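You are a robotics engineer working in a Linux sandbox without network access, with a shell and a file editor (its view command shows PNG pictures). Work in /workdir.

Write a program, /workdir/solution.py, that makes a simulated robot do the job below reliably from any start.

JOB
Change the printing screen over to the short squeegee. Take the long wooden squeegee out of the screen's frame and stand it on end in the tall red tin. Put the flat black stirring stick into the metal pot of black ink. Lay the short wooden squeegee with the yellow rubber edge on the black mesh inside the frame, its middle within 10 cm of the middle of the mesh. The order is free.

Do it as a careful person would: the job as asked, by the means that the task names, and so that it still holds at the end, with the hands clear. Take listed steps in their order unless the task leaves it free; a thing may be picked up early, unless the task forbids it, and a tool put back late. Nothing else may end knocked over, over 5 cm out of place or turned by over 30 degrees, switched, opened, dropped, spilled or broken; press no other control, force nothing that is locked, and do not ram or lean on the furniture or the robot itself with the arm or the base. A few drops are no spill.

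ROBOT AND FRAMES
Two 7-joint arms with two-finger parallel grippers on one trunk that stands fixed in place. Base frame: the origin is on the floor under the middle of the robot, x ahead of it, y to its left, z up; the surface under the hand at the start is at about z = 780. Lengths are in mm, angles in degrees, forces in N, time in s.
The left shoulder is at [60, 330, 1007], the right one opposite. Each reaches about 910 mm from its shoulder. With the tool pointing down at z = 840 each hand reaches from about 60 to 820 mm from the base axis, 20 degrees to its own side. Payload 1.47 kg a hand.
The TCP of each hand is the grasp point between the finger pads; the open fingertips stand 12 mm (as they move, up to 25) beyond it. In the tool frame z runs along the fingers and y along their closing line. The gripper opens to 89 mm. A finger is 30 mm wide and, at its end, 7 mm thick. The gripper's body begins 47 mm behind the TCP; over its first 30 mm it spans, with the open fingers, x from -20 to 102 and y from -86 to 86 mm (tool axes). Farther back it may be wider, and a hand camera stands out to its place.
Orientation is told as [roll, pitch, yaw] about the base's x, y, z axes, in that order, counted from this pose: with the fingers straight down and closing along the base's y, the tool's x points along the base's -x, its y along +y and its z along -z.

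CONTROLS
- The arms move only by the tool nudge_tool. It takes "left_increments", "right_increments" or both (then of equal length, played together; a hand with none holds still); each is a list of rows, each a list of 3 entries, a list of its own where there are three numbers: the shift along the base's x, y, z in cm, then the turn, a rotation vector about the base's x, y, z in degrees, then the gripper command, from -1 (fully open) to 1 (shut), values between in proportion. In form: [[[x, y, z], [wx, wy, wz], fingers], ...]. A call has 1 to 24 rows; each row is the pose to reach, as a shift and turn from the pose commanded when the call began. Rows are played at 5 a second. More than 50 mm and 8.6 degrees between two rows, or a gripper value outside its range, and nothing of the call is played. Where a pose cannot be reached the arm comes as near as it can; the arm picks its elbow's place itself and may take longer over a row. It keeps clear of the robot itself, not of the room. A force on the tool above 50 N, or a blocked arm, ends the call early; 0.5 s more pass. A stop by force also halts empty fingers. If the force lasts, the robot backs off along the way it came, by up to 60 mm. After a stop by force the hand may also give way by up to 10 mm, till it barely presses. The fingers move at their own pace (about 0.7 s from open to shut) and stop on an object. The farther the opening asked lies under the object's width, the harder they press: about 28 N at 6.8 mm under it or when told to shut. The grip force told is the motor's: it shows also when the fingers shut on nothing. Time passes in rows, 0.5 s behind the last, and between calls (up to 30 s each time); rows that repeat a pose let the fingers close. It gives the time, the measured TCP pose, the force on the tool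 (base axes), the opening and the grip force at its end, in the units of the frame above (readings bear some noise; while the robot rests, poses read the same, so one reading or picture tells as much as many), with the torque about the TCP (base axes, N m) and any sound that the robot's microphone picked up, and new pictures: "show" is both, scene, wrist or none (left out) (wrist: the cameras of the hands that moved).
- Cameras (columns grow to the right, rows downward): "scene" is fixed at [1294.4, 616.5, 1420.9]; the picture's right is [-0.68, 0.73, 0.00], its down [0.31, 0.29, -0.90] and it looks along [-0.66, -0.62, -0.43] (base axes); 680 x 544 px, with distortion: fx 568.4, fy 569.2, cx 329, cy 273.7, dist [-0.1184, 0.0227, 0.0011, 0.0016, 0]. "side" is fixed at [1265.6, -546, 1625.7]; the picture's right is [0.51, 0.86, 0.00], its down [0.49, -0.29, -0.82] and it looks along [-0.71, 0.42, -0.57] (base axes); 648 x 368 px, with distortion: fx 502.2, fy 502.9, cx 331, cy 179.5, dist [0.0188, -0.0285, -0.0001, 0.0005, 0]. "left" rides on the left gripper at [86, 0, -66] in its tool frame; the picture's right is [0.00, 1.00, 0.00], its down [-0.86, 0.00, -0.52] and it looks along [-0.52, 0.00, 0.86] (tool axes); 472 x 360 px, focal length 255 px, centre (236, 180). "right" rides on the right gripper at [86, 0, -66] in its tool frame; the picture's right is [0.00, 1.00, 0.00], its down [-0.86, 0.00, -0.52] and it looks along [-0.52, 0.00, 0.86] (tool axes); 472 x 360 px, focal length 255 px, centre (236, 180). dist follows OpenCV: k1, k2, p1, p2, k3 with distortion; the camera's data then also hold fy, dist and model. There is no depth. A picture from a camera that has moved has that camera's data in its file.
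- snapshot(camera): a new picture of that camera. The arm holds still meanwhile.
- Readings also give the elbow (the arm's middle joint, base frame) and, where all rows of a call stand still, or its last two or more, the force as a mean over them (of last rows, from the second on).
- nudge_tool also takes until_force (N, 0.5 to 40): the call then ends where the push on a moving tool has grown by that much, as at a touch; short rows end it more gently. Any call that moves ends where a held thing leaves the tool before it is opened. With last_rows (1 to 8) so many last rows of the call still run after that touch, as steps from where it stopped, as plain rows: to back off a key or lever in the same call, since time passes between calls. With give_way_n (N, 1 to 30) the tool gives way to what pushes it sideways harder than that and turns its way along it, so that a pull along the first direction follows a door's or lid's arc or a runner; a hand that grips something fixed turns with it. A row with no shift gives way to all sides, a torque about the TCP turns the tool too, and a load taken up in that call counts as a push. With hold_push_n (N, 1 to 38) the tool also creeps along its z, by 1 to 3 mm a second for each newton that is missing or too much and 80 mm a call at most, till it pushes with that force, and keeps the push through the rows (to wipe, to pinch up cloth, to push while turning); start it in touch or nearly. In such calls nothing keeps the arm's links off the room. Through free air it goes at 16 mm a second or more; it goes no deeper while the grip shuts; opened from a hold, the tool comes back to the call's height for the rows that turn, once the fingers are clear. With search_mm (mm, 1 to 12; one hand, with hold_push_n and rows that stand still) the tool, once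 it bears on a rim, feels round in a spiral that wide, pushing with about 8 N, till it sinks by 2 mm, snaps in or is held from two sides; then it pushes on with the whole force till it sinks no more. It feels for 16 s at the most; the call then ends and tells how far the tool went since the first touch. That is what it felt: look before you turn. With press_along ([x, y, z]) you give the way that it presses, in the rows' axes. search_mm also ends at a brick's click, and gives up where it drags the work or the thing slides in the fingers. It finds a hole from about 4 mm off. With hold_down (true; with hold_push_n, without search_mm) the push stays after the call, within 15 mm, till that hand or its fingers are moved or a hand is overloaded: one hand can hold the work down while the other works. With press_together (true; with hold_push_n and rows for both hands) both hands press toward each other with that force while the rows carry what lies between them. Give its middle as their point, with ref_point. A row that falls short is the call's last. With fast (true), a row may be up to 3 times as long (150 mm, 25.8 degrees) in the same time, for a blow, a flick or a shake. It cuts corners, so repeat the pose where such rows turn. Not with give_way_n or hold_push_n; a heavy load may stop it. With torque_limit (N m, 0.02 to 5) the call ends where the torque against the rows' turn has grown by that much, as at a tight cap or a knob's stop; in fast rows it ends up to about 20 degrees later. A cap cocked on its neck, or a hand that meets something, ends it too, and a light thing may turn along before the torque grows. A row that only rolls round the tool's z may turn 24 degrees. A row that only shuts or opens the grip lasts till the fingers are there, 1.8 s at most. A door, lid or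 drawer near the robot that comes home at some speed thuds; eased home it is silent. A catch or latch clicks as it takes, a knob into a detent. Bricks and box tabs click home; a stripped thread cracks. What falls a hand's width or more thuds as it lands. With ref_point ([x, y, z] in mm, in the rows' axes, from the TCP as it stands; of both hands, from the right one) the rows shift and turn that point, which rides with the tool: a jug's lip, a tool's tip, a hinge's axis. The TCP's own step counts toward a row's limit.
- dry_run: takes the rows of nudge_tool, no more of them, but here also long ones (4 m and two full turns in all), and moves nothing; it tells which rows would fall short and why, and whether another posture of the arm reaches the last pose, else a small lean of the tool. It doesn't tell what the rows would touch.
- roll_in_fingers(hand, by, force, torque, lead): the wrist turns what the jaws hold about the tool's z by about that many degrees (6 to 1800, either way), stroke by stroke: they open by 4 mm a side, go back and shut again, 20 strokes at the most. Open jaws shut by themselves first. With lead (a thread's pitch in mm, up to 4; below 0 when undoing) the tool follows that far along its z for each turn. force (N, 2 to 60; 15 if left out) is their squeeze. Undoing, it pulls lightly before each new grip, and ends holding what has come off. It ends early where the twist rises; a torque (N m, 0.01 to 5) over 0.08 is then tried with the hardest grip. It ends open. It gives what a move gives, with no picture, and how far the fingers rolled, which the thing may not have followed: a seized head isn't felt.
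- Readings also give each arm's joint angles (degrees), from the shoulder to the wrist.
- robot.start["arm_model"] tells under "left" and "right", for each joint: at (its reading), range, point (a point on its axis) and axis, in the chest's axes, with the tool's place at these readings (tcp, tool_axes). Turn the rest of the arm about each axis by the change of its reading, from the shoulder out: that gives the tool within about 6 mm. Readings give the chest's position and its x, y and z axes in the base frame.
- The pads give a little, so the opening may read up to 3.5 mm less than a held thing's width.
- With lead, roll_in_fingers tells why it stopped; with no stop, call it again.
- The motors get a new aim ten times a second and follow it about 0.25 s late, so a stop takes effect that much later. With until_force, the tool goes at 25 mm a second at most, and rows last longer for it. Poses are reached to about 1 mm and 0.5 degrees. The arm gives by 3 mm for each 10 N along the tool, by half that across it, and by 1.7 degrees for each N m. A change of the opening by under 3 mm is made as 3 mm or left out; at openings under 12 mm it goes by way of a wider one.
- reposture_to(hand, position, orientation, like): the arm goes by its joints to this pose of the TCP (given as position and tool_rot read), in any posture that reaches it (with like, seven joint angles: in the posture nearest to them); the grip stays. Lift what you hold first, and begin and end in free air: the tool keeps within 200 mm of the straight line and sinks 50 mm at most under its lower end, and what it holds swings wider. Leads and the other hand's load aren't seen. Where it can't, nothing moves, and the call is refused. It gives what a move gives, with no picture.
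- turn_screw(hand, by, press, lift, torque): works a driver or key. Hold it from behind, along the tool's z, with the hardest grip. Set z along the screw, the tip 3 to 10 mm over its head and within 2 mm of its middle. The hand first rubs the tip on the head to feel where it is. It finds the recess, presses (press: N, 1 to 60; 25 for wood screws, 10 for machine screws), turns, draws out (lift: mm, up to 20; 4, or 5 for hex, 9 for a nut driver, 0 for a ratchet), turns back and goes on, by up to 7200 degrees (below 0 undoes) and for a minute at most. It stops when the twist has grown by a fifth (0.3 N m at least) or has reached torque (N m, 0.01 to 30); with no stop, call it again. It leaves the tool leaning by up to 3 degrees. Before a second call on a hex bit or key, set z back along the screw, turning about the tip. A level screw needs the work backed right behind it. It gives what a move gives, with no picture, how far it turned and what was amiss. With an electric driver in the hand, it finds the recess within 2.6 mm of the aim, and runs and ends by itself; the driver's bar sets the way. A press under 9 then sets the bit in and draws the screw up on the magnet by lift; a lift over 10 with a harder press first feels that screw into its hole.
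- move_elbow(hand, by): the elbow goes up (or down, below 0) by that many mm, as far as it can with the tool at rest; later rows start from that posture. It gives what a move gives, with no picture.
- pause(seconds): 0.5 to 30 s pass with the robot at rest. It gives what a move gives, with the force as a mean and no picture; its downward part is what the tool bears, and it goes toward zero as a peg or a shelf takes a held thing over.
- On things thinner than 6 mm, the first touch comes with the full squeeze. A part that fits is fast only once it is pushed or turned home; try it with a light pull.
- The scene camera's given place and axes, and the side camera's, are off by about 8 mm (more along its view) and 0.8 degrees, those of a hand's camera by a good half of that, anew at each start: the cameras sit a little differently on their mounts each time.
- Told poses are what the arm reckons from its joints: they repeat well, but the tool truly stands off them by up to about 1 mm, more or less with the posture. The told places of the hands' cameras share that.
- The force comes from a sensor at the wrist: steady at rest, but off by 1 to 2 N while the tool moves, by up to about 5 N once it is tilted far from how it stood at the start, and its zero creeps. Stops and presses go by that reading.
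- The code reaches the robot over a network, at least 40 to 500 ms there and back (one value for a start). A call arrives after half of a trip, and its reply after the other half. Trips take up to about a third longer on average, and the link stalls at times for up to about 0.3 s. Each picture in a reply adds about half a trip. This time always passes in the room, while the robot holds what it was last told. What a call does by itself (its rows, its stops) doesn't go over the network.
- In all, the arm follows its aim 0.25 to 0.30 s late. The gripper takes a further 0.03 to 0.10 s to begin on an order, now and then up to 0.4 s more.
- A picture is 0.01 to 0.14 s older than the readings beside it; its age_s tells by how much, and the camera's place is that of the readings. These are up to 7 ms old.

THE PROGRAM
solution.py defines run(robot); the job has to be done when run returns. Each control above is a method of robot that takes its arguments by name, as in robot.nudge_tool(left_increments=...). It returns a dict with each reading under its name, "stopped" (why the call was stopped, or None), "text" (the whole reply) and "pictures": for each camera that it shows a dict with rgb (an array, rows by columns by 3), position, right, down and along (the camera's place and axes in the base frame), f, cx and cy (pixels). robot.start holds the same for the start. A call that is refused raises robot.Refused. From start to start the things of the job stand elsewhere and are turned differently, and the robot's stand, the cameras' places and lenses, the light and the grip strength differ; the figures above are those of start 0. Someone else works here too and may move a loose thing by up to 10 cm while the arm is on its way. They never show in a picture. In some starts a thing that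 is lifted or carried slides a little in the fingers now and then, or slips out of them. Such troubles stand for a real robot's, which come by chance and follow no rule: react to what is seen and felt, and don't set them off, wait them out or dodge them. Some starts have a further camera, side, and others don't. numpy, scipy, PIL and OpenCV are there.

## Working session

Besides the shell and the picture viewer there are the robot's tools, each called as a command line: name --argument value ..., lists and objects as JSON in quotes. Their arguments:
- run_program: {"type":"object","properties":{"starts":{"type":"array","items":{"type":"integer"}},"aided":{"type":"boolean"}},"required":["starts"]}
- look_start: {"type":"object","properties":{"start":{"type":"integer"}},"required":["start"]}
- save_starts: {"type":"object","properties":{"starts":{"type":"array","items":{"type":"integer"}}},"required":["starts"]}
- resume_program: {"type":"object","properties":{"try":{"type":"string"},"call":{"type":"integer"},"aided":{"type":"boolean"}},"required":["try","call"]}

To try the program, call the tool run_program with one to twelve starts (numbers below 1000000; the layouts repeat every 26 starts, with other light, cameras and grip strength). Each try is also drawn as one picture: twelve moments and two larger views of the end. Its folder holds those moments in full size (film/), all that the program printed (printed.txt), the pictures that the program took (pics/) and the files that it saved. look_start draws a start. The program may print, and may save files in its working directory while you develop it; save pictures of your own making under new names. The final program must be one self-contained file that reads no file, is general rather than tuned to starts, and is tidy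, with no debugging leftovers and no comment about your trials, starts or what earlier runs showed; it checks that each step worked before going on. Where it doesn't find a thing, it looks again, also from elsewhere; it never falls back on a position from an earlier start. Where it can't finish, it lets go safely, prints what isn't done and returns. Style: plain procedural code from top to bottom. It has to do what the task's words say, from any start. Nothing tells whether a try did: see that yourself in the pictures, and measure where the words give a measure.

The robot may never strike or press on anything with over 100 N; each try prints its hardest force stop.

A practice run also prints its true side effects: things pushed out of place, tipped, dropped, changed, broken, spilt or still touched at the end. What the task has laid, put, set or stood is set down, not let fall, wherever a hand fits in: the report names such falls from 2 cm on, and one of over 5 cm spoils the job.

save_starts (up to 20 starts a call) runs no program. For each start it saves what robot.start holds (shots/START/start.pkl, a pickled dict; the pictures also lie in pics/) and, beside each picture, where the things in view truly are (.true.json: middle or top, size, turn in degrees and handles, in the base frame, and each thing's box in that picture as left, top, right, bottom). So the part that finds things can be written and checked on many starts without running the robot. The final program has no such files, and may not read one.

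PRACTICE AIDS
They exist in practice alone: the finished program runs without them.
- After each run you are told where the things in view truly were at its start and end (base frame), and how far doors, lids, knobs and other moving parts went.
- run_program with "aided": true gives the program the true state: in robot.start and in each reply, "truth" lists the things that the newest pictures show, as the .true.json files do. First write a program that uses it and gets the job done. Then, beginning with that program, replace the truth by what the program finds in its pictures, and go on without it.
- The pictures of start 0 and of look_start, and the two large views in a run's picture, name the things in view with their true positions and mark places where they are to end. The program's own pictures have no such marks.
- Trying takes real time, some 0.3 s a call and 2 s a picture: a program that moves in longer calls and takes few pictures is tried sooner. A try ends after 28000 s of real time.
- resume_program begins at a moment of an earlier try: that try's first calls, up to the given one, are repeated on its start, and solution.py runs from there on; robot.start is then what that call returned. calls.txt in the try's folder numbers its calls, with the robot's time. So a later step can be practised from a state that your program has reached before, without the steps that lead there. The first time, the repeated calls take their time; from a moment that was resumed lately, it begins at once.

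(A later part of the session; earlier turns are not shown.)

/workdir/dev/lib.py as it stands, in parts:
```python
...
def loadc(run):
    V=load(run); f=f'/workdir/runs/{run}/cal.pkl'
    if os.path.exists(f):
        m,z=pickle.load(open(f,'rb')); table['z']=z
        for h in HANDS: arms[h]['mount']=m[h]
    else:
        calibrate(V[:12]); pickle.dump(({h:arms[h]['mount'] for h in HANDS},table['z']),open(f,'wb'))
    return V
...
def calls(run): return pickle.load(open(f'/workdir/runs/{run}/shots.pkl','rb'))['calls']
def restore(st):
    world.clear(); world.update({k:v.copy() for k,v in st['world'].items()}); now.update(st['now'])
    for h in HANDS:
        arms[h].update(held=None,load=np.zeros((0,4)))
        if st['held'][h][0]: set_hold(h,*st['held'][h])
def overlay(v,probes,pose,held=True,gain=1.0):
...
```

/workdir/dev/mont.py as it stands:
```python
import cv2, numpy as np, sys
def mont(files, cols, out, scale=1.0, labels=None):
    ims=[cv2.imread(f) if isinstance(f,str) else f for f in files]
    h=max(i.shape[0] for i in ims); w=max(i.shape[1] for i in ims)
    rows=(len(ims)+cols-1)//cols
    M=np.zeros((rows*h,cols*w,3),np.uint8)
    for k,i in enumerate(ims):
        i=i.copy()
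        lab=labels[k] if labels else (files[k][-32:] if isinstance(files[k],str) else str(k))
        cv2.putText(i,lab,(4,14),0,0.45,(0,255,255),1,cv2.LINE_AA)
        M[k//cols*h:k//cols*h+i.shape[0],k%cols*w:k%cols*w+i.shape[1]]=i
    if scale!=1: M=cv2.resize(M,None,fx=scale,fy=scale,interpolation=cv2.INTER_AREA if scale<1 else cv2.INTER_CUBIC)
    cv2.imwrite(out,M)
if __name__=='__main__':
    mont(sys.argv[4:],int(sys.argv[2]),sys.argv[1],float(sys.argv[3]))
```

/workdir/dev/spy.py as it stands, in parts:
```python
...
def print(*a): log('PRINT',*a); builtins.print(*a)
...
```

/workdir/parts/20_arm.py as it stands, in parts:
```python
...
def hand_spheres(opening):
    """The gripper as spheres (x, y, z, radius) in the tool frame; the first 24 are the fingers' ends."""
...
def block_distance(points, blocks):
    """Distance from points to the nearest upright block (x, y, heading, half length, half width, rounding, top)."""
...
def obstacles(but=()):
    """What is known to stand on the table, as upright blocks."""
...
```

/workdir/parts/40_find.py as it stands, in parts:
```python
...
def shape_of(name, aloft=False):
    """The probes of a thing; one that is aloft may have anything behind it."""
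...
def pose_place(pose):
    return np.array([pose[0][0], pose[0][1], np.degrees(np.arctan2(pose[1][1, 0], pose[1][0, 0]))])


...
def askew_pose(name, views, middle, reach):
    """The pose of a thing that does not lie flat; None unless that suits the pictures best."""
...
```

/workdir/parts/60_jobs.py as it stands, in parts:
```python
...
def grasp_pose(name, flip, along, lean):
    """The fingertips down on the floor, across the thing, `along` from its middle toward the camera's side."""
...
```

```bash
cd /workdir && grep "LOCATE frame" runs/019_start46/log.txt | cut -c1-150; cat > dev/t_x.py <<'P'
exec(open('/workdir/dev/lib.py').read())
V=loadc('019_start46'); ims=[V[i]['rgb'][...,::-1] for i in (41,46)]
for kind,who,idx,arg,st in calls('019_start46'):
    if kind=='locate' and idx==[41]:
        restore(st); print(world, table)
        pose=grasp_pose('short',1,0,30); S=hand_spheres(89.); C=pose[0]+S[:,:3]@pose[1].T
        g=block_distance(C,obstacles(['short']))-S[:,3]; print(g[:30]); print(obstacles(['short'])[:4])
V=loadc('019_start42')
for kind,who,idx,arg,st in calls('019_start42'):
    if kind=='askew' and idx==[30,31]:
        restore(st); vs=[V[i] for i in idx]; pose=askew_pose(who,vs,*arg); print(arg,pose_place(pose))
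        ims.append(overlay(vs[0],shape_of(who),pose,False,1.2))
cv2.imwrite('/workdir/dev/o.png',np.hstack(ims))
P
python3 dev/t_x.py
```

```text
LOCATE frame [0, 1, 2] True [808.5  -7.   -1.7] err [-1.5 -5.  -1.7] 0.47 0.23 0.13 0.28 0.9s
{'frame': array([808.5,  -7. ,  -1.7]), 'stick': array([352.5,  88.7,  79.9]), 'tin': array([ 411. , -520.3,  -66.5]), 'pot': array([474.8, 172.3, -90. ]), 'long in tin': array([ 410.9, -522. ,  -65.7]), 'short': array([ 600. , -142.4,  -87.7])} {'z': 780.2463845010382}
[ 1.2  1.5  1.9  3.3  0.6  0.9  1.3  6.1 -0.   0.3  2.8 10.1 68.9 63.9 58.9 54.1 77.5 72.6 67.6 63.2 86.2 81.2 76.4 72.5  9.5 21.4 33.5 53.  52.4 54.7]
[(np.float64(532.0908197394137), np.float64(1.3141316339726608), np.float64(-1.7306113342512828), 17.5, 260.0, 0, 817.2463845010382), (np.float64(1084.8385785883904), np.float64(-15.386619469906073), np.float64(-1.7306113342512828), 17.5, 260.0, 0, 817.2463845010382), (np.float64(801.1411329022554), np.float64(-249.42563183998624), np.float64(88.26938866574872), 17.5, 294.0, 0, 817.2463845010382), (np.float64(815.7882654255487), np.float64(235.3531440040528), np.float64(88.26938866574872), 17.5, 294.0, 0, 817.2463845010382)]
(array([635.4,  65. ]), (240, 240)) [ 656.8 -173.7   -2.6]
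```

View /workdir/dev/o.png

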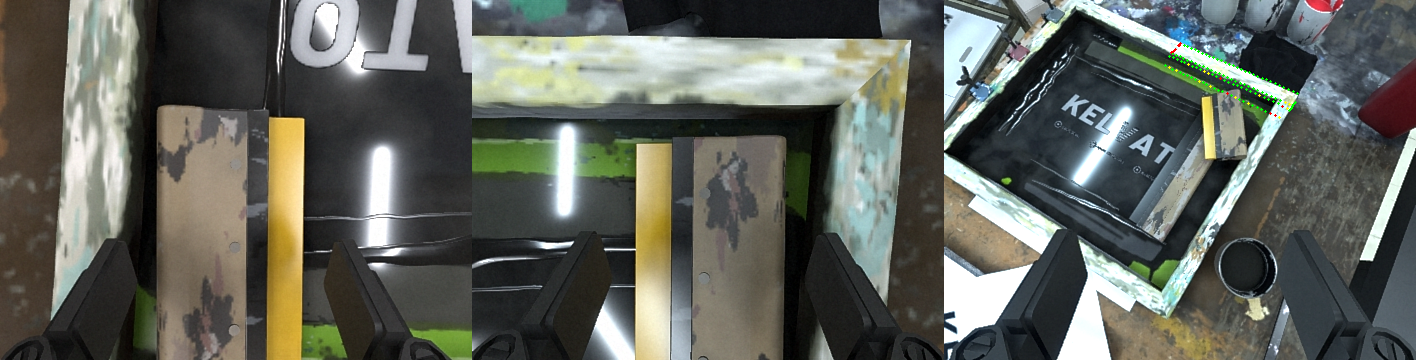

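```bash
cd /workdir && wc -l parts/*.py && cat dev/build.sh && cat parts/10_head.py parts/20_arm.py
```

```text
  119 parts/10_head.py
  303 parts/20_arm.py
  119 parts/30_see.py
  307 parts/40_find.py
   86 parts/50_look.py
  347 parts/60_jobs.py
  113 parts/70_run.py
 1394 total
#!/bin/bash
cd /workdir
python3 - "$@" <<'P'
import sys,glob
s='\n'.join(open(p).read() for p in sorted(glob.glob('parts/*.py')))
for a in sys.argv[1:]: s+=open('dev/'+a+'.py').read()
open('solution.py','w').write(s)
P
python3 -m py_compile solution.py && wc -l solution.py
"""Change a printing screen over to the short squeegee.

Lengths are in mm and angles in degrees, in the robot's base frame.  The hand cameras are
calibrated on the table, the things are found by fitting their known shapes to the pictures,
and every move is checked against a coarse model of the arms and of what stands on the table.
"""
from collections import Counter
from itertools import product

import cv2
import numpy as np
from scipy.optimize import least_squares
from scipy.spatial.transform import Rotation

HANDS = ("left", "right")
UP = np.array([0.0, 0.0, 1.0])
FINGERS_DOWN = np.diag([-1.0, 1.0, -1.0])
WIDE_OPEN = 89.0
CAMERA_PLACE, CAMERA_TILT = np.array([86.0, 0.0, -66.0]), 31.0

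# First looks of the left hand (the right one mirrors them): x, y, heading, slant, distance.
SURVEY = [(420, 400, 0, 5, 470), (400, 300, 70, -15, 490), (380, 150, -30, -25, 520), (420, 50, -90, 10, 450),
          (450, 0, -10, 5, 460), (760, 0, -25, 22, 560)]
WORK_PLACE = ((600, -50), (430, 620))    # its middle, and how far it reaches along x and y
MOST_TRIES = 14

TITLE = {"long": "long squeegee", "short": "short squeegee", "stick": "stirring stick",
         "tin": "red tin", "pot": "ink pot", "frame": "screen"}
TARGET = {"long": "tin", "short": "frame", "stick": "pot"}
FARTHEST = {"tin": 700, "frame": 950, "pot": 750}    # from the shoulder of a hand that is to bring something there

# Sizes of the things.
LENGTH = {"long": 295.0, "short": 150.0, "stick": 200.0}
WIDTH = {"long": 82.0, "short": 82.0, "stick": 21.0}
THICKNESS = {"long": 24.0, "short": 24.0, "stick": 7.0}
TIN_SIDE, TIN_CORNER, TIN_HEIGHT = 102.0, 17.0, 170.0
POT_RADIUS, POT_HEIGHT = 47.0, 85.0
RIM_HEIGHT = {"tin": TIN_HEIGHT, "pot": POT_HEIGHT}
FRAME_LENGTH, FRAME_WIDTH, FRAME_BAR, FRAME_HEIGHT = 588.0, 520.0, 35.0, 37.0
MESH_HEIGHT = 6.0
CLUTTER_HEIGHT = 260.0

now = {}              # the newest readings
arms = {}             # for each hand: its joints, its commanded pose and opening, what it holds
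world = {}            # for each thing that has been found: x, y, heading
table = {"z": 780.0}  # the height of its top
tried = Counter()     # how often each way of grasping, putting in or searching has been tried


class Setback(Exception):
    """A step did not work out; the job is to be looked at and taken up again."""


# ---------------------------------------------------------------- geometry

def heading(angle):
    """Level unit vector(s) at this angle."""
    a = np.radians(angle)
    return np.stack([np.cos(a), np.sin(a), np.zeros_like(a)], -1)


def turn(axis, angle):
    return Rotation.from_rotvec(np.radians(angle) * np.asarray(axis, float)).as_matrix()


def pose_in(frame, pose):
    """A pose (place, axes) as seen from another."""
    return (pose[0] - frame[0]) @ frame[1], frame[1].T @ pose[1]


def pose_from(frame, pose):
    return frame[0] + frame[1] @ pose[0], frame[1] @ pose[1]


def raised(pose, by):
    return pose[0] + by * UP, pose[1]


def tool_axes(angle, lean):
    """Fingers down, the camera on the side of this heading, the tips leaning toward it."""
    u, a = heading(angle), np.radians(lean)
    z = u * np.sin(a) - UP * np.cos(a)
    x = u * np.cos(a) + UP * np.sin(a)
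    return np.column_stack([x, np.cross(z, x), z])


def tip_reach(opening):
    """How far the fingertips stand beyond the TCP at this opening."""
    return np.sqrt(56.0 ** 2 - ((opening - 17.0) / 2) ** 2) - 31.0


def place_of(name, height=0.0):
    return np.array([world[name][0], world[name][1], table["z"] + height])


def away_from_robot():
    """The frame's long direction, from its near bar to its hinges."""
    u = heading(world["frame"][2])
    return u * np.sign(u @ place_of("frame"))


def in_frame(point):
    """Whether a point lies over the mesh."""
    d = np.asarray(point)[:2] - world["frame"][:2]
    along, across = d @ heading(world["frame"][2])[:2], d @ heading(world["frame"][2] + 90)[:2]
    return abs(along) < FRAME_LENGTH / 2 - FRAME_BAR and abs(across) < FRAME_WIDTH / 2 - FRAME_BAR


def on_bare_ground(points):
    """Which points lie in the frame or on the free strip of table in front of it."""
    offsets = points - place_of("frame")
    along, across = offsets @ away_from_robot(), abs(offsets @ np.cross(UP, away_from_robot()))
    in_front = (along < -FRAME_LENGTH / 2) & (along > -FRAME_LENGTH / 2 - 240) & (across < FRAME_WIDTH / 2 + 70)
    return in_front | (abs(along) < FRAME_LENGTH / 2) & (across < FRAME_WIDTH / 2)


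def floor_under(point):
    return table["z"] + (MESH_HEIGHT if "frame" in world and in_frame(point) else 0.0)


# ---------------------------------------------------------------- arm model

def read_arm_models(start):
    axes, origin = np.array(start["chest axes"], float).T, np.array(start["chest position"], float)
    for hand in HANDS:
        model = start["arm_model"][hand]
        joint_axes = np.array(model["axis"]) @ axes.T
        arms[hand] = {
            "at": np.array(model["at"]),
            "low": np.array(model["range"])[:, 0],
            "high": np.array(model["range"])[:, 1],
            "points": np.array(model["point"]) @ axes.T + origin,
            "axes": joint_axes / np.linalg.norm(joint_axes, axis=1, keepdims=True),
            "tcp": axes @ model["tcp"] + origin,
            "tool": Rotation.from_matrix(axes @ np.array(model["tool_axes"]).T).as_matrix(),
            "opening": WIDE_OPEN,
            "held": None,
            "load": np.zeros((0, 4)),
            "planned": [],
            "aim": measured_pose(hand),
            "mount": np.zeros(6),
        }


def forward(hand, q):
    """For rows of joint angles: the joints' and the TCP's places, the tool's axes, the joints' axes."""
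    arm, q = arms[hand], np.atleast_2d(q)
    rot, shift = np.tile(np.eye(3), (len(q), 1, 1)), np.zeros((len(q), 3))
    points, axes = np.zeros((len(q), 8, 3)), np.zeros((len(q), 7, 3))
    for j in range(7):
        points[:, j], axes[:, j] = rot @ arm["points"][j] + shift, rot @ arm["axes"][j]
        a = np.radians(q[:, j] - arm["at"][j])[:, None, None]
        k = np.cross(np.eye(3), arm["axes"][j])
        rot = rot @ (np.eye(3) + np.sin(a) * k + (1 - np.cos(a)) * (k @ k))
        shift = points[:, j] - rot @ arm["points"][j]
    points[:, 7] = rot @ arm["tcp"] + shift
    return points, rot @ arm["tool"], axes


def inverse(hand, position, axes, q, rounds):
    """Joint angles for rows of poses, from these seeds on, with the elbow kept up."""
    arm, q = arms[hand], np.array(q, float)
    for k in range(rounds):
        points, tool, joint_axes = forward(hand, q)
        error = np.hstack([(position - points[:, 7]) / 300,
                           Rotation.from_matrix(axes @ tool.transpose(0, 2, 1)).as_rotvec()])
        jac_t = np.concatenate([np.cross(joint_axes, points[:, 7:] - points[:, :7]) / 300, joint_axes], 2)
        jac = jac_t.transpose(0, 2, 1)
        pull = np.maximum(arm["low"] + 15 - q, 0) - np.maximum(q - arm["high"] + 15, 0)
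        pull[:, 2] -= 0.6 * q[:, 2]
        pull = np.radians(pull)[..., None] * (0.5 if k < rounds - 5 else 0.0)
        step = jac_t @ np.linalg.solve(jac @ jac_t + 1e-3 * np.eye(6), error[..., None] - jac @ pull) + pull
        step = np.degrees(step[..., 0])
        step /= np.maximum(1, abs(step).max(1, keepdims=True) / 20)
        q = np.clip(q + step, arm["low"] + 3, arm["high"] - 3)
    return q, np.linalg.norm(error, axis=1) < 0.004


def hand_spheres(opening):
    """The gripper as spheres (x, y, z, radius) in the tool frame; the first 24 are the fingers' ends."""
    tip, half = tip_reach(opening), opening / 2
    spheres = [(x, s * (half + 4.5), tip - back, 5.5)
               for s in (-1, 1) for x in (-10, 0, 10) for back in (5, 15, 25, 35)]
    spheres += [(0, s * (half + out), tip - back, 12) for s in (-1, 1) for out, back in ((9, 49), (18, 63), (27, 77))]
    spheres += [(x, y, -61, 14) for x in (-12, 12) for y in (-36, -12, 12, 36)]
    spheres += [(0, y, z, 34) for y in (-18, 18) for z in (-88, -120)]
    spheres += [(-42, 0, -100, 25), (88, 0, -72, 23), (58, 0, -102, 12), (0, 0, -160, 48), (0, 0, -205, 44),
                (0, 0, -247, 46)]
    return np.array(spheres, float)


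def arm_spheres(hand, q, opening, load):
    """Centres and radii of the upper arm (3), the forearm (6), the hand and its load, for rows of joint angles."""
    points, tool, axes = forward(hand, q)
    shoulder, upper, elbow, wrist, tcp = (points[:, j] for j in (1, 2, 3, 5, 7))
    forearm = axes[:, 4] * np.sign(np.sum(axes[:, 4] * (wrist - elbow), 1, keepdims=True))
    links = [(shoulder + upper) / 2, upper, elbow] + [wrist - forearm * s for s in (330, 265, 200, 135, 70, 0)]
    own = np.vstack([hand_spheres(opening), load])
    centres = np.concatenate([np.stack(links, 1), tcp[:, None] + own[:, :3] @ tool.transpose(0, 2, 1)], 1)
    return centres, np.concatenate([[75, 75, 75, 62, 55, 55, 58, 68, 68], own[:, 3]])


def block_distance(points, blocks):
    """Distance from points to the nearest upright block (x, y, heading, half length, half width, rounding, top)."""
    nearest = np.full(points.shape[:-1], 1e3)
    for x, y, angle, half_u, half_v, rounding, top in blocks:
        u = heading(angle)
        dx, dy = points[..., 0] - x, points[..., 1] - y
        a, b = abs(dx * u[0] + dy * u[1]) - half_u + rounding, abs(dy * u[0] - dx * u[1]) - half_v + rounding
        side = np.hypot(np.maximum(a, 0), np.maximum(b, 0)) + np.minimum(np.maximum(a, b), 0) - rounding
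        over = points[..., 2] - top
        gap = np.hypot(np.maximum(side, 0), np.maximum(over, 0)) + np.minimum(np.maximum(side, over), 0)
        nearest = np.minimum(nearest, gap)
    return nearest


def obstacles(but=()):
    """What is known to stand on the table, as upright blocks."""
    z, blocks = table["z"], []
    if "frame" not in world:
        return [(700, 0, 0, 500, 1200, 0, z + CLUTTER_HEIGHT)]
    for name, (x, y, angle) in world.items():
        if name in but:
            continue
        if name == "frame":
            for a, out, half in ((0, FRAME_LENGTH, FRAME_WIDTH), (90, FRAME_WIDTH, FRAME_LENGTH)):
                for side in (-1, 1):
                    bar = place_of(name) + side * heading(angle + a) * (out - FRAME_BAR) / 2
                    blocks.append((bar[0], bar[1], angle + a, FRAME_BAR / 2, half / 2, 0, z + FRAME_HEIGHT))
        elif name == "tin":
            blocks.append((x, y, angle, TIN_SIDE / 2 + 4, TIN_SIDE / 2 + 4, TIN_CORNER, z + TIN_HEIGHT + 4))
        elif name == "pot":
            blocks.append((x, y, 0, POT_RADIUS + 3, POT_RADIUS + 3, POT_RADIUS + 3, z + POT_HEIGHT + 3))
        elif name == "long in tin":
            blocks.append((x, y, 0, 70, 70, 70, z + LENGTH["long"] + 15))
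        elif name == "stick in pot":
            blocks.append((x, y, 0, 110, 110, 110, z + LENGTH["stick"] + 10))
        else:
            top = floor_under((x, y)) + THICKNESS[name] + 2
            blocks.append((x, y, angle, LENGTH[name] / 2, WIDTH[name] / 2 + 3, 0, top))
    return blocks


def clutter():
    """The table beside and behind the frame, where tall things may stand."""
    if "frame" not in world:
        return []
    angle, top = world["frame"][2], table["z"] + CLUTTER_HEIGHT
    middle, u, v = place_of("frame"), away_from_robot(), heading(angle + 90)
    beside = [middle + 230 * u + side * (FRAME_WIDTH / 2 + 590) * v for side in (-1, 1)]
    behind = middle + (FRAME_LENGTH / 2 + 470) * u
    return [(p[0], p[1], angle, 500, 500, 0, top) for p in beside + [behind]]


def clearance(hand, q, opening, load, but=()):
    """For rows of joint angles: the least gap to anything known, and the least gap to the clutter."""
    other = HANDS[hand == "left"]
    centres, radii = arm_spheres(hand, q, opening, load)
    trunk = [(*arms[h]["points"][0][:2], 0, r, r, r, arms[h]["points"][0][2] + r) for h, r in ((hand, 75), (other, 105))]
    mast = [(-90, 0, 0, 60, 60, 60, 2000)]
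    gap = block_distance(centres, obstacles(but) + mast)
    gap[:, 3:] = np.minimum(gap[:, 3:], block_distance(centres[:, 3:], trunk))
    rigid = np.ones(len(radii), bool)
    rigid[9:33] = False
    rigid[len(radii) - len(load):] = False
    gap[:, rigid] = np.minimum(gap[:, rigid], centres[:, rigid, 2] - table["z"] - MESH_HEIGHT)
    for j in range(2):
        gap[:, 8:] = np.minimum(gap[:, 8:], np.linalg.norm(centres[:, 8:] - centres[:, j:j + 1], axis=2) - radii[j])
    far_centres, far_radii = arm_spheres(other, [joint_angles(other), *arms[other]["planned"]],
                                         arms[other]["opening"], arms[other]["load"])
    big = far_radii > 15
    for centre, radius in zip(far_centres[:, big].reshape(-1, 3), np.tile(far_radii[big], len(far_centres))):
        gap = np.minimum(gap, np.linalg.norm(centres - centre, axis=2) - radius - 45)
    return (gap - radii).min(1), (block_distance(centres, clutter()) - radii).min(1)


def strain(q):
    """How near rows of joint angles are to a limit or to a posture that the arm follows badly."""
    low = np.array([-135, -85, -35, 35, -110, 22, -135])
    high = np.array([135, 85, 35, 163, 110, 150, 135])
    return (np.maximum(low - q, 0) + np.maximum(q - high, 0)).sum(-1) + 0.03 * abs(q[..., 4]) + 0.03 * abs(q[..., 6])


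def rate_routes(hand, routes, opening, load=np.zeros((0, 4)), but=()):
    """For routes (lists of equally many poses): the joint angles along each, and a cost (inf if it can't be done)."""
    positions = np.array([[p for p, _ in route] for route in routes])
    axes = np.array([[a for _, a in route] for route in routes])
    arm, count, steps = arms[hand], len(routes), len(routes[0])
    reach = positions[:, 0] - 200 * axes[:, 0, :, 2] - arm["points"][0]
    seeds = np.tile([0.0, 0, 0, 100, 0, 80, 0], (2, count, 1))
    seeds[:, :, 0] = np.degrees(np.arctan2(reach[:, 1], reach[:, 0])) * np.sign(arm["axes"][0][2])
    seeds[:, :, 6] = [[-80], [80]]
    q, cost, path = seeds.reshape(-1, 7), np.zeros(2 * count), []
    for k in range(steps):
        q, reached = inverse(hand, np.tile(positions[:, k], (2, 1)), np.tile(axes[:, k], (2, 1, 1)), q, 20 if k else 45)
        gap, gap_to_clutter = clearance(hand, q, opening, load, but)
        here = strain(q) + 2 * np.maximum(15 - gap, 0) + 0.3 * np.maximum(-gap_to_clutter, 0)
        if k:
            here += np.maximum(abs(q - path[-1]).max(1) - 45, 0)
        cost = np.maximum(cost, np.where(reached & (gap > 0), here, np.inf))
        path.append(q)
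    path, cost = np.stack(path, 1).reshape(2, count, steps, 7), cost.reshape(2, count)
    return path[cost.argmin(0), np.arange(count)], cost.min(0)


# ---------------------------------------------------------------- moving

def note(reply):
    now.update({key: value for key, value in reply.items() if key.startswith(HANDS)})
    return reply


def measured_pose(hand):
    axes = Rotation.from_euler("xyz", now[hand + "_tool_rot"], degrees=True).as_matrix() @ FINGERS_DOWN
    return np.array(now[hand + "_position"], float), axes


def joint_angles(hand):
    return np.array(now[hand + "_joint angles"], float)


def nudge(robot, hand, poses, **options):
    """Play these poses as rows; tells whether the call was stopped."""
    arm = arms[hand]
    position, axes = arm["aim"]
    fingers = 1.0 if arm["held"] else float(np.clip(1 - 2 * arm["opening"] / WIDE_OPEN, -1, 1))
    rows = [[((p - position) / 10).tolist(), Rotation.from_matrix(a @ axes.T).as_rotvec(degrees=True).tolist(), fingers]
            for p, a in poses]
    reply = note(robot.nudge_tool(**{hand + "_increments": rows}, **options))
    stopped = bool(reply["stopped"]) or np.linalg.norm(measured_pose(hand)[0] - poses[-1][0]) > 6
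    arm["aim"] = measured_pose(hand) if stopped else poses[-1]
    return stopped


def glide(robot, hand, poses, step=25.0, **options):
    """Go along straight lines through these poses; tells whether something stopped the hand."""
    rows, (position, axes) = [], arms[hand]["aim"]
    for goal, goal_axes in poses:
        spin = Rotation.from_matrix(goal_axes @ axes.T).as_rotvec()
        count = int(max(np.linalg.norm(goal - position) / step, np.degrees(np.linalg.norm(spin)) / 4)) + 1
        rows += [(position + (goal - position) * t, Rotation.from_rotvec(spin * t).as_matrix() @ axes)
                 for t in np.arange(1, count + 1) / count]
        position, axes = goal, goal_axes
    return any(nudge(robot, hand, rows[k:k + 24], **options) for k in range(0, len(rows), 24))


def shift(robot, hand, by, step=25.0, **options):
    position, axes = arms[hand]["aim"]
    return glide(robot, hand, [(position + by, axes)], step, **options)


def set_fingers(robot, hand, opening):
    arms[hand].update(opening=opening, held=None, load=np.zeros((0, 4)))
    nudge(robot, hand, [arms[hand]["aim"]] * 4)


def joint_path(hand, goal):
    """Postures to go through by straight joint moves, so that the arm keeps clear and its load upright."""
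    arm, start = arms[hand], joint_angles(hand)
    direct, t = (start + goal) / 2, np.linspace(0, 1, 11)[:, None]
    via, chance = direct, np.random.default_rng(0)
    for count, spread in ((0, 0), (120, 1.2), (70, 0.5), (70, 0.25)):
        steps = chance.normal(size=(count, 7)) * [25, 25, 8, 25, 25, 30, 30] * np.linspace(0.2, 1, count)[:, None]
        vias = np.clip(via + np.vstack([np.zeros(7), steps * spread]), arm["low"] + 5, arm["high"] - 5)
        q = np.concatenate([start + t * (vias[:, None] - start), vias[:, None] + t * (goal - vias[:, None])], 1)
        points, tool, _ = forward(hand, q.reshape(-1, 7))
        gaps = (*clearance(hand, q.reshape(-1, 7), arm["opening"], arm["load"]), points[:, 7, 2])
        gap, gap_to_clutter, height = (g.reshape(len(vias), -1) for g in gaps)
        wanted = [min(*g[0, [0, -1]], most) for g, most in ((gap, 35), (gap_to_clutter, 15), (height, 1e4))]
        lack = (np.maximum(wanted[0] - gap.min(1), 0) + 0.4 * np.maximum(wanted[1] - gap_to_clutter.min(1), 0)
                + 0.2 * np.maximum(wanted[2] - 15 - height.min(1), 0))
        if len(arm["load"]):
            up = tool[:, 2].reshape(len(vias), -1, 3)
            even = np.linspace(up[0, 0], up[0, -1], up.shape[1])
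            lack += 30 * np.maximum(np.linalg.norm(up - even, axis=2).max(1) - 0.25, 0)
            lack += 0.05 * np.maximum(height.max(1) - height[0, [0, -1]].max() - 30, 0)
        best = np.argmin(lack + 0.03 * np.linalg.norm(vias - direct, axis=1))
        via = vias[best]
        if count == 0 and lack[best] < 3:
            return [goal]
    if gap[best].min() < min(wanted[0] - 3, 0):
        raise Setback("no clear way for the %s arm" % hand)
    return [via, goal]


def travel(robot, hand, goal):
    """Bring the arm into this posture through free air."""
    if abs(goal - joint_angles(hand)).max() < 1:
        return
    for corner in joint_path(hand, goal):
        start = joint_angles(hand)
        hops = int((abs(corner - start) / [45, 35, 45, 45, 60, 50, 90]).max()) + 1
        for k in range(1, hops + 1):
            q = start + (corner - start) * k / hops
            points, tool, _ = forward(hand, q)
            angles = Rotation.from_matrix(tool[0] @ FINGERS_DOWN).as_euler("xyz", degrees=True)
            try:
                reply = note(robot.reposture_to(hand=hand, position=points[0, 7].tolist(),
                                                orientation=angles.tolist(), like=q.tolist()))
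            except robot.Refused:
                raise Setback("the %s arm refused a move" % hand)
            if reply["stopped"]:
                arms[hand]["aim"] = measured_pose(hand)
                raise Setback("the %s arm was stopped on its way" % hand)
            arms[hand]["aim"] = points[0, 7], tool[0]


def go_to_best(robot, hand, poses, extra_cost=0.0, but=()):
    """Travel to the easiest of these poses."""
    path, cost = rate_routes(hand, [[pose] for pose in poses], arms[hand]["opening"], arms[hand]["load"], but)
    cost = cost + extra_cost + 0.03 * abs(path[:, 0] - joint_angles(hand)).sum(1)
    if not np.isfinite(cost.min()):
        raise Setback("the %s hand can't get there" % hand)
    travel(robot, hand, path[cost.argmin(), 0])


def park(robot, hand):
    """Put the hand high up at its own side."""
    side = np.sign(arms[hand]["points"][0][1])
    goal = (np.array([220.0, side * 620, table["z"] + 480]), tool_axes(side * 60, 10))
    go_to_best(robot, hand, [goal])
```

```bash
cd /workdir && cat parts/60_jobs.py
```

```text
# ---------------------------------------------------------------- taking and holding

def grasp_pose(name, flip, along, lean):
    """The fingertips down on the floor, across the thing, `along` from its middle toward the camera's side."""
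    angle = world[name][2] + 180 * flip
    axes = tool_axes(angle, lean)
    tips = place_of(name) + along * heading(angle)
    tips[2] = floor_under(tips) + 15 * abs(np.sin(np.radians(lean)))
    return tips - tip_reach(WIDTH[name]) * axes[:, 2], axes


def opening_for(name):
    return min(WIDE_OPEN, WIDTH[name] + 15)


def set_hold(hand, name, hold):
    """Note that the hand holds this thing at this pose in the tool frame."""
    radius = THICKNESS[name] / 2 + 4
    spheres = [[*(hold[0] + hold[1] @ [u, v, 0]), radius]
               for u in np.linspace(-1, 1, 9) * (LENGTH[name] - radius) / 2
               for v in np.array([-1, 0, 1]) * (WIDTH[name] - radius) / 2]
    arms[hand].update(held=name, hold=hold, load=np.array(spheres), opening=WIDTH[name])


def far_end(hand):
    """The held thing's end that is farther from the hand, in the tool frame, and its angle from z toward x."""
    middle, axes = arms[hand]["hold"]
    direction = axes[:, 0] * np.sign(axes[:, 0] @ (middle + [20, 0, 20]))
    return middle + direction * LENGTH[arms[hand]["held"]] / 2, np.degrees(np.arctan2(direction[0], direction[2]))


def pose_for_end(hand, point, angle, slant):
    """Tool pose that has the held thing's far end at this point, pointing down and by `slant` toward the heading."""
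    end, bend = far_end(hand)
    axes = tool_axes(angle, slant - bend)
    return point - axes @ end, axes


def end_height(hand):
    position, axes = measured_pose(hand)
    return (position + axes @ far_end(hand)[0])[2] - table["z"]


def check_grip(hand):
    if now[hand + "_grip_width"] < 2.5:
        raise Setback("the %s has slipped out of the hand" % TITLE[arms[hand]["held"]])


def check_hold(hand, views, swings=(0,)):
    """See how the thing lies in the fingers, turned by about one of these angles; gives how far its end has moved."""
    check_grip(hand)
    name, hold, tool, before = arms[hand]["held"], arms[hand]["hold"], measured_pose(hand), far_end(hand)[0]
    probes, pads = shape_of(name, aloft=True), np.array([-11 * (name == "long"), 0, tip_reach(WIDTH[name]) - 7])
    pivot = tool[0] + tool[1] @ pads
    guesses = [pose_from(tool, pose_from((pads, turn([0, 1, 0], swing)), (hold[0] - pads, hold[1]))) for swing in swings]
    pose, rating = max((fit(probes, views, guess, (9, 1, 4, 2, 6, 1.5), pivot) for guess in guesses),
                       key=lambda found: found[1])
    if name != "long":
        # A small outline tells little of a small swing, so the pictures have to speak clearly for one.
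        if rating < fit(probes, views, pose_from(tool, hold), (1.5, 1, 1, 2, 0.7, 1.5), pivot)[1] + 0.06:
            return 0.0
    if rating > HELD_RATING:
        set_hold(hand, name, pose_in(tool, pose))
    elif name == "long":
        raise Setback("it can't be seen how the %s hangs" % TITLE[name])
    return np.linalg.norm(far_end(hand)[0] - before)


def carry(robot, hand, poses, step=25.0):
    stopped = glide(robot, hand, poses, step)
    check_grip(hand)
    if stopped:
        raise Setback("the hand with the %s was stopped" % TITLE[arms[hand]["held"]])


def choose_grasp(name, options, lift):
    """The easiest of these grasps (flip, along, lean, cost) for either hand, and the posture above it."""
    best = (np.inf, None, None, None)
    poses = [grasp_pose(name, *option[:3]) for option in options]
    routes = [[raised(pose, h) for h in (150, 80, 30, 0)] + lift(pose, option) for pose, option in zip(poses, options)]
    for hand in HANDS:
        to_target = np.linalg.norm((place_of(TARGET[name]) - arms[hand]["points"][0])[:2])
        if to_target > FARTHEST[TARGET[name]]:
            continue
        path, cost = rate_routes(hand, routes, opening_for(name), but=[name])
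        for k, (flip, along, lean, extra) in enumerate(options):
            stretch = max(to_target + along - 250 * np.sin(np.radians(lean)) - 745, 0) if name == "short" else 0
            cost[k] += extra + stretch + 0.15 * max(to_target - 450, 0)
            cost[k] += 10 * (tried[name, hand, flip] + tried[name, hand, flip, lean])
        if cost.min() < best[0]:
            best = (cost.min(), hand, options[cost.argmin()], path[cost.argmin(), 0])
    return best[1:]


def way_into_the_open(name, pose):
    """The shortest level shift that takes a thing at this pose to where there is room all round it."""
    outline = np.array([[u * LENGTH[name], v * WIDTH[name], -THICKNESS[name] / 2]
                        for u in np.linspace(-0.5, 0.5, 13) for v in (-0.5, 0, 0.5)])
    leaning, blocks = pose[0] + outline @ pose[1].T, obstacles(but=[name])
    flat = pose[0] * [1, 1, 0] + outline * [1, 1, 0] @ turn(UP, pose_place(pose)[2]).T + (table["z"] + 3) * UP
    for distance, angle in product(range(30, 300, 15), range(0, 360, 10)):
        by = distance * heading(angle)
        if on_bare_ground(flat + by).all() and block_distance(flat + by, blocks).min() > 35:
            gaps = block_distance(leaning + np.linspace(0, 1, 30)[:, None, None] * by, blocks)
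            if (gaps > np.minimum(gaps[0], 0) - 3).all():
                return by
    raise Setback("there is no way to draw the %s into the open" % TITLE[name])


def bring_fingertips(robot, name, start, goal):
    """Bring a hand's shut fingertips down to the start, such that they can go on to the goal; gives the hand."""
    routes, leans = [], []
    for angle, lean in product(range(0, 360, 30), (0, 15, 30)):
        axes = tool_axes(angle, lean)
        tips = axes @ [-15 * (lean > 0), 0, tip_reach(0)]
        routes.append([(point - tips, axes) for point in (start + 110 * UP, start, goal, goal + 120 * UP)])
        leans.append(lean)
    for hand in HANDS:
        park(robot, hand)
    paths, costs = zip(*[rate_routes(hand, routes, 0, but=[name]) for hand in HANDS])
    costs = np.array(costs) + np.array(leans) / 3
    if not np.isfinite(costs.min()):
        raise Setback("no hand can get at the %s" % TITLE[name])
    side, k = np.unravel_index(costs.argmin(), costs.shape)
    set_fingers(robot, HANDS[side], 0)
    travel(robot, HANDS[side], paths[side][k, 0])
    if glide(robot, HANDS[side], routes[k][1:2], step=5, until_force=5):
        raise Setback("the fingers met something over the %s" % TITLE[name])
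    return HANDS[side]


def draw_clear(robot, name, pose):
    """Press the shut fingers lightly on a thing that leans or lies hemmed in, and draw it into the open."""
    world[name] = pose_place(pose)
    by = way_into_the_open(name, pose)
    ahead = 0.25 * LENGTH[name] * (by @ pose[1][:, 0]) / np.linalg.norm(by)
    spot = pose[0] + pose[1] @ [ahead, 0 if name == "stick" else -15, THICKNESS[name] / 2]
    goal = (spot + by) * [1, 1, 0] + (floor_under(spot + by) + THICKNESS[name]) * UP
    hand = bring_fingertips(robot, name, spot + 20 * UP, goal)
    if not shift(robot, hand, -60 * UP, step=4, until_force=4):
        raise Setback("the fingers did not come to bear on the %s" % TITLE[name])
    pieces = int(np.linalg.norm(by) / 40) + 1
    for _ in range(pieces):
        shift(robot, hand, by / pieces, step=3, hold_push_n=6)
        if np.linalg.norm(now[hand + "_wrist_force"][:2]) > 15:
            break
    world[name][:2] += by[:2]
    shift(robot, hand, 130 * UP, step=15)


def tip_over(robot, name, pose):
    """Nudge the blade of a squeegee that stands on its back, so that it comes to lie on the side with more room."""
    world[name] = pose_place(pose)
    blade, rooms = pose[0] + 24 * pose[1][:, 1], {}
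    for side in (-90, 90):
        fallen = np.array([place_of(name, 3) + u * LENGTH[name] * pose[1][:, 0] + v * heading(world[name][2] + side)
                           for u in np.linspace(-0.5, 0.5, 7) for v in (20, 60, 100)])
        rooms[side] = block_distance(fallen, obstacles(but=[name])).min() - 100 * (~on_bare_ground(fallen)).any()
    way = heading(world[name][2] + max(rooms, key=rooms.get))
    hand = bring_fingertips(robot, name, blade - 40 * way, blade + 35 * way)
    shift(robot, hand, 75 * way, step=4, until_force=8)
    world[name][:2] += 50 * way[:2]
    shift(robot, hand, 120 * UP, step=15)


def close_on(robot, hand, name, pose):
    """Feel down to the floor on both sides of the thing and shut the fingers; tells whether they hold it."""
    closing = (tip_reach(WIDTH[name]) - tip_reach(opening_for(name))) * -pose[1][2, 2]
    touched = glide(robot, hand, [raised(pose, -closing - 6)], step=4, until_force=3)
    off = measured_pose(hand)[0] - raised(pose, -closing)[0]
    if off[2] > 4 or np.hypot(*off[:2]) > 4:
        return False
    glide(robot, hand, [raised(pose, off[2] * touched)])
    set_hold(hand, name, pose_in(pose, lying_pose(name, world[name])))
    nudge(robot, hand, [arms[hand]["aim"]] * 4)
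    return abs(now[hand + "_grip_width"] - WIDTH[name]) < (9 if name == "stick" else 4)


def take(robot, name, options, lift):
    """Grip the thing where it lies and lift it; gives the hand."""
    for hand in HANDS:
        park(robot, hand)
    hand, option, above = choose_grasp(name, options, lift)
    if hand is None:
        draw_clear(robot, name, lying_pose(name, world[name]))
        raise Setback("there was no room to grasp the %s" % TITLE[name])
    ways = [(name, hand, option[0]), (name, hand, option[0], option[2])]
    set_fingers(robot, hand, opening_for(name))
    travel(robot, hand, above)
    for height, slack, limit in ((150, 0, 15), (70, 0, 8), (32, 25, 4)):
        if glide(robot, hand, [raised(grasp_pose(name, *option[:3]), height)]):
            tried.update(ways)
            raise Setback("the hand did not get to the %s" % TITLE[name])
        if check_place(name, [take_view(robot, hand)], slack) > limit:
            raise Setback("the %s has moved" % TITLE[name])
    pose = grasp_pose(name, *option[:3])
    if not close_on(robot, hand, name, pose):
        tried.update(ways)
        set_fingers(robot, hand, opening_for(name))
        raise Setback("the fingers did not get hold of the %s" % TITLE[name])
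    del world[name]
    route = lift(arms[hand]["aim"], option)
    arms[hand].update(ways=ways, way_back=route[::-1] + [arms[hand]["aim"]])
    carry(robot, hand, route, step=12)
    return hand


def holder_of(name):
    return next((hand for hand in HANDS if arms[hand]["held"] == name), None)


def withdraw(robot, hand, opening, back):
    """Let go, and draw the fingers off the thing along their length."""
    set_fingers(robot, hand, opening)
    position, axes = arms[hand]["aim"]
    glide(robot, hand, [(position - back * axes[:, 2], axes)], step=10)
    shift(robot, hand, 60 * UP)


# ---------------------------------------------------------------- the three jobs

def straight_lift(pose, option):
    return [raised(pose, 120)]


def swinging_lift(pose, option):
    """The grip goes up round the long squeegee's far end, so that it turns in the jaws and comes to hang."""
    radius = LENGTH["long"] / 2 - option[1]
    toward = np.cross(UP, pose[1][:, 1])
    arc = [(pose[0] + radius * (0.8 * (1 - np.cos(a)) * toward + np.sin(a) * UP), pose[1])
           for a in np.radians([15, 30, 45, 60])]
    return arc + [(arc[-1][0] + 45 * UP - 40 * toward, pose[1])]


def tin_route(hand, corner):
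    """Upright and across the tin's corners, down to its floor."""
    return [pose_for_end(hand, place_of("tin", height), world["tin"][2] + corner, 0)
            for height in (TIN_HEIGHT + 42, 110, 4)]


def pot_route(hand, angle):
    """Into the pot nearly upright, then leaning from the far wall to the near rim."""
    steps = [(5, POT_HEIGHT + 30, 15), (5, POT_HEIGHT - 20, 15), (20, 20, 22), (33, 6, 38)]
    return [pose_for_end(hand, place_of("pot", height) + out * heading(angle), angle, slant)
            for out, height, slant in steps]


def put_in(robot, hand, route_for, choices, opening, back):
    """Lower what the hand holds into its vessel, under the other hand's camera, and let go once it bears."""
    name, arm = arms[hand]["held"], arms[hand]
    vessel = TARGET[name]
    make_room(robot, hand)
    routes = [route_for(hand, choice) for choice in choices]
    leaving = [[(p - back * a[:, 2] + h * UP, a) for h in (0, 60)] for p, a in (route[-1] for route in routes)]
    path, cost = rate_routes(hand, [a + b for a, b in zip(routes, leaving)], opening)
    cost += [15 * tried[vessel, hand, choice] for choice in choices]
    k = np.argmin(cost + 0.03 * abs(path[:, 0] - joint_angles(hand)).sum(1))
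    if not np.isfinite(cost[k]):
        raise Setback("the hand can't reach into the %s" % TITLE[vessel])
    tried[vessel, hand, choices[k]] += 1
    travel(robot, hand, path[k, 0])
    check_grip(hand)
    arm["planned"] = list(path[k, 1:])
    facing = np.cross(UP, routes[k][0][1][:, 1])
    watch(robot, hand, vessel, np.degrees(np.arctan2(facing[1], facing[0])))
    arm["planned"] = []
    for _ in range(4):
        views = [take_view(robot, h) for h in (hand, other_hand(hand))]
        slid, moved = check_hold(hand, views, (-12, 0, 12)), check_place(vessel, views)
        if moved > 30:
            raise Setback("the %s has moved" % TITLE[vessel])
        route = route_for(hand, choices[k])
        carry(robot, hand, route[:1])
        if max(slid, moved) < 7:
            break
    else:
        raise Setback("the %s does not keep still over the %s" % (TITLE[name], TITLE[vessel]))
    touched = glide(robot, hand, route[1:] + [raised(route[-1], -20)], step=4, until_force=2.5)
    check_grip(hand)
    if not touched or end_height(hand) > 0.3 * RIM_HEIGHT[vessel] or not still_there(robot, hand, vessel):
        carry(robot, hand, [pose for pose in route if pose[0][2] > arm["aim"][0][2]][::-1], step=10)
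        raise Setback("the %s did not come to stand in the %s" % (TITLE[name], TITLE[vessel]))
    withdraw(robot, hand, opening, back)
    world[name + " in " + vessel] = world[vessel]
    if not stands_in(name, [take_view(robot, h) for h in HANDS]):
        raise Setback("the %s can't be seen in the %s" % (TITLE[name], TITLE[vessel]))


def still_there(robot, hand, vessel):
    try:
        return check_place(vessel, [take_view(robot, other_hand(hand))]) < 20
    except Setback:
        return False


def stand_long_squeegee(robot):
    hand, swings = holder_of("long"), range(-24, 25, 12)
    if not hand:
        options = [(flip, 33 - LENGTH["long"] / 2 + 15 * np.cos(np.radians(lean)), lean, abs(lean - 42) / 3)
                   for flip in (0, 1) for lean in (30, 36, 42)]
        hand, swings = take(robot, "long", options, swinging_lift), range(-96, 1, 12)
    check_hold(hand, [take_view(robot, hand)], swings)
    put_in(robot, hand, tin_route, (45, 135, 225, 315), WIDE_OPEN, 75)


def put_stick_in_pot(robot):
    options = [(flip, along, lean, 40 * flip + abs(along + 60) / 3 + abs(lean - 40) / 3)
               for flip in (0, 1) for along in (-75, -60, -45) for lean in (0, 10, 20, 30, 40)]
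    hand = holder_of("stick") or take(robot, "stick", options, straight_lift)
    check_hold(hand, [take_view(robot, hand)])
    put_in(robot, hand, pot_route, range(0, 360, 15), WIDTH["stick"] + 25, 60)


def lay_short_squeegee(robot):
    options = [(flip, along, lean, abs(along) / 3 + abs(lean - 30) / 3)
               for flip in (0, 1) for along in (-20, 0, 20) for lean in (0, 15, 30, 40)]
    hand = holder_of("short") or take(robot, "short", options, straight_lift)
    check_hold(hand, [take_view(robot, hand)])
    middle = place_of("frame", MESH_HEIGHT + 10)
    inward = (arms[hand]["points"][0] - middle) * [1, 1, 0]
    inward /= np.linalg.norm(inward)
    choices = [(off, angle) for off in (0, 20, 40, 55, 70) for angle in range(0, 360, 15)]
    ends = [(middle + off * inward + heading(angle) * LENGTH["short"] / 2, angle, 90) for off, angle in choices]
    path, cost = rate_routes(hand, [[raised(pose_for_end(hand, *end), h) for h in (120, 60, 8)] for end in ends],
                             WIDTH["short"], arms[hand]["load"])
    k = np.argmin(cost + [off / 3 for off, _ in choices] + 0.03 * abs(path[:, 0] - joint_angles(hand)).sum(1))
    if not np.isfinite(cost[k]):
        raise Setback("the hand can't reach the middle of the mesh")
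    travel(robot, hand, path[k, 0])
    check_hold(hand, [take_view(robot, hand)])
    lying = pose_for_end(hand, *ends[k])
    carry(robot, hand, [raised(lying, 30)])
    touched = glide(robot, hand, [raised(lying, -15)], step=4, until_force=4)
    check_grip(hand)
    if not touched or end_height(hand) > MESH_HEIGHT + 25:
        raise Setback("the short squeegee did not come to lie on the mesh")
    world["short"] = pose_place(pose_from(measured_pose(hand), arms[hand]["hold"]))
    set_fingers(robot, hand, WIDE_OPEN)
    shift(robot, hand, 30 * UP, step=8)
    shift(robot, hand, 100 * UP)
    check_place("short", [take_view(robot, hand)])
    if np.hypot(*(world["short"] - world["frame"])[:2]) > 88:
        raise Setback("the short squeegee lies too far from the middle of the mesh")


JOBS = {"long": stand_long_squeegee, "short": lay_short_squeegee, "stick": put_stick_in_pot}
```

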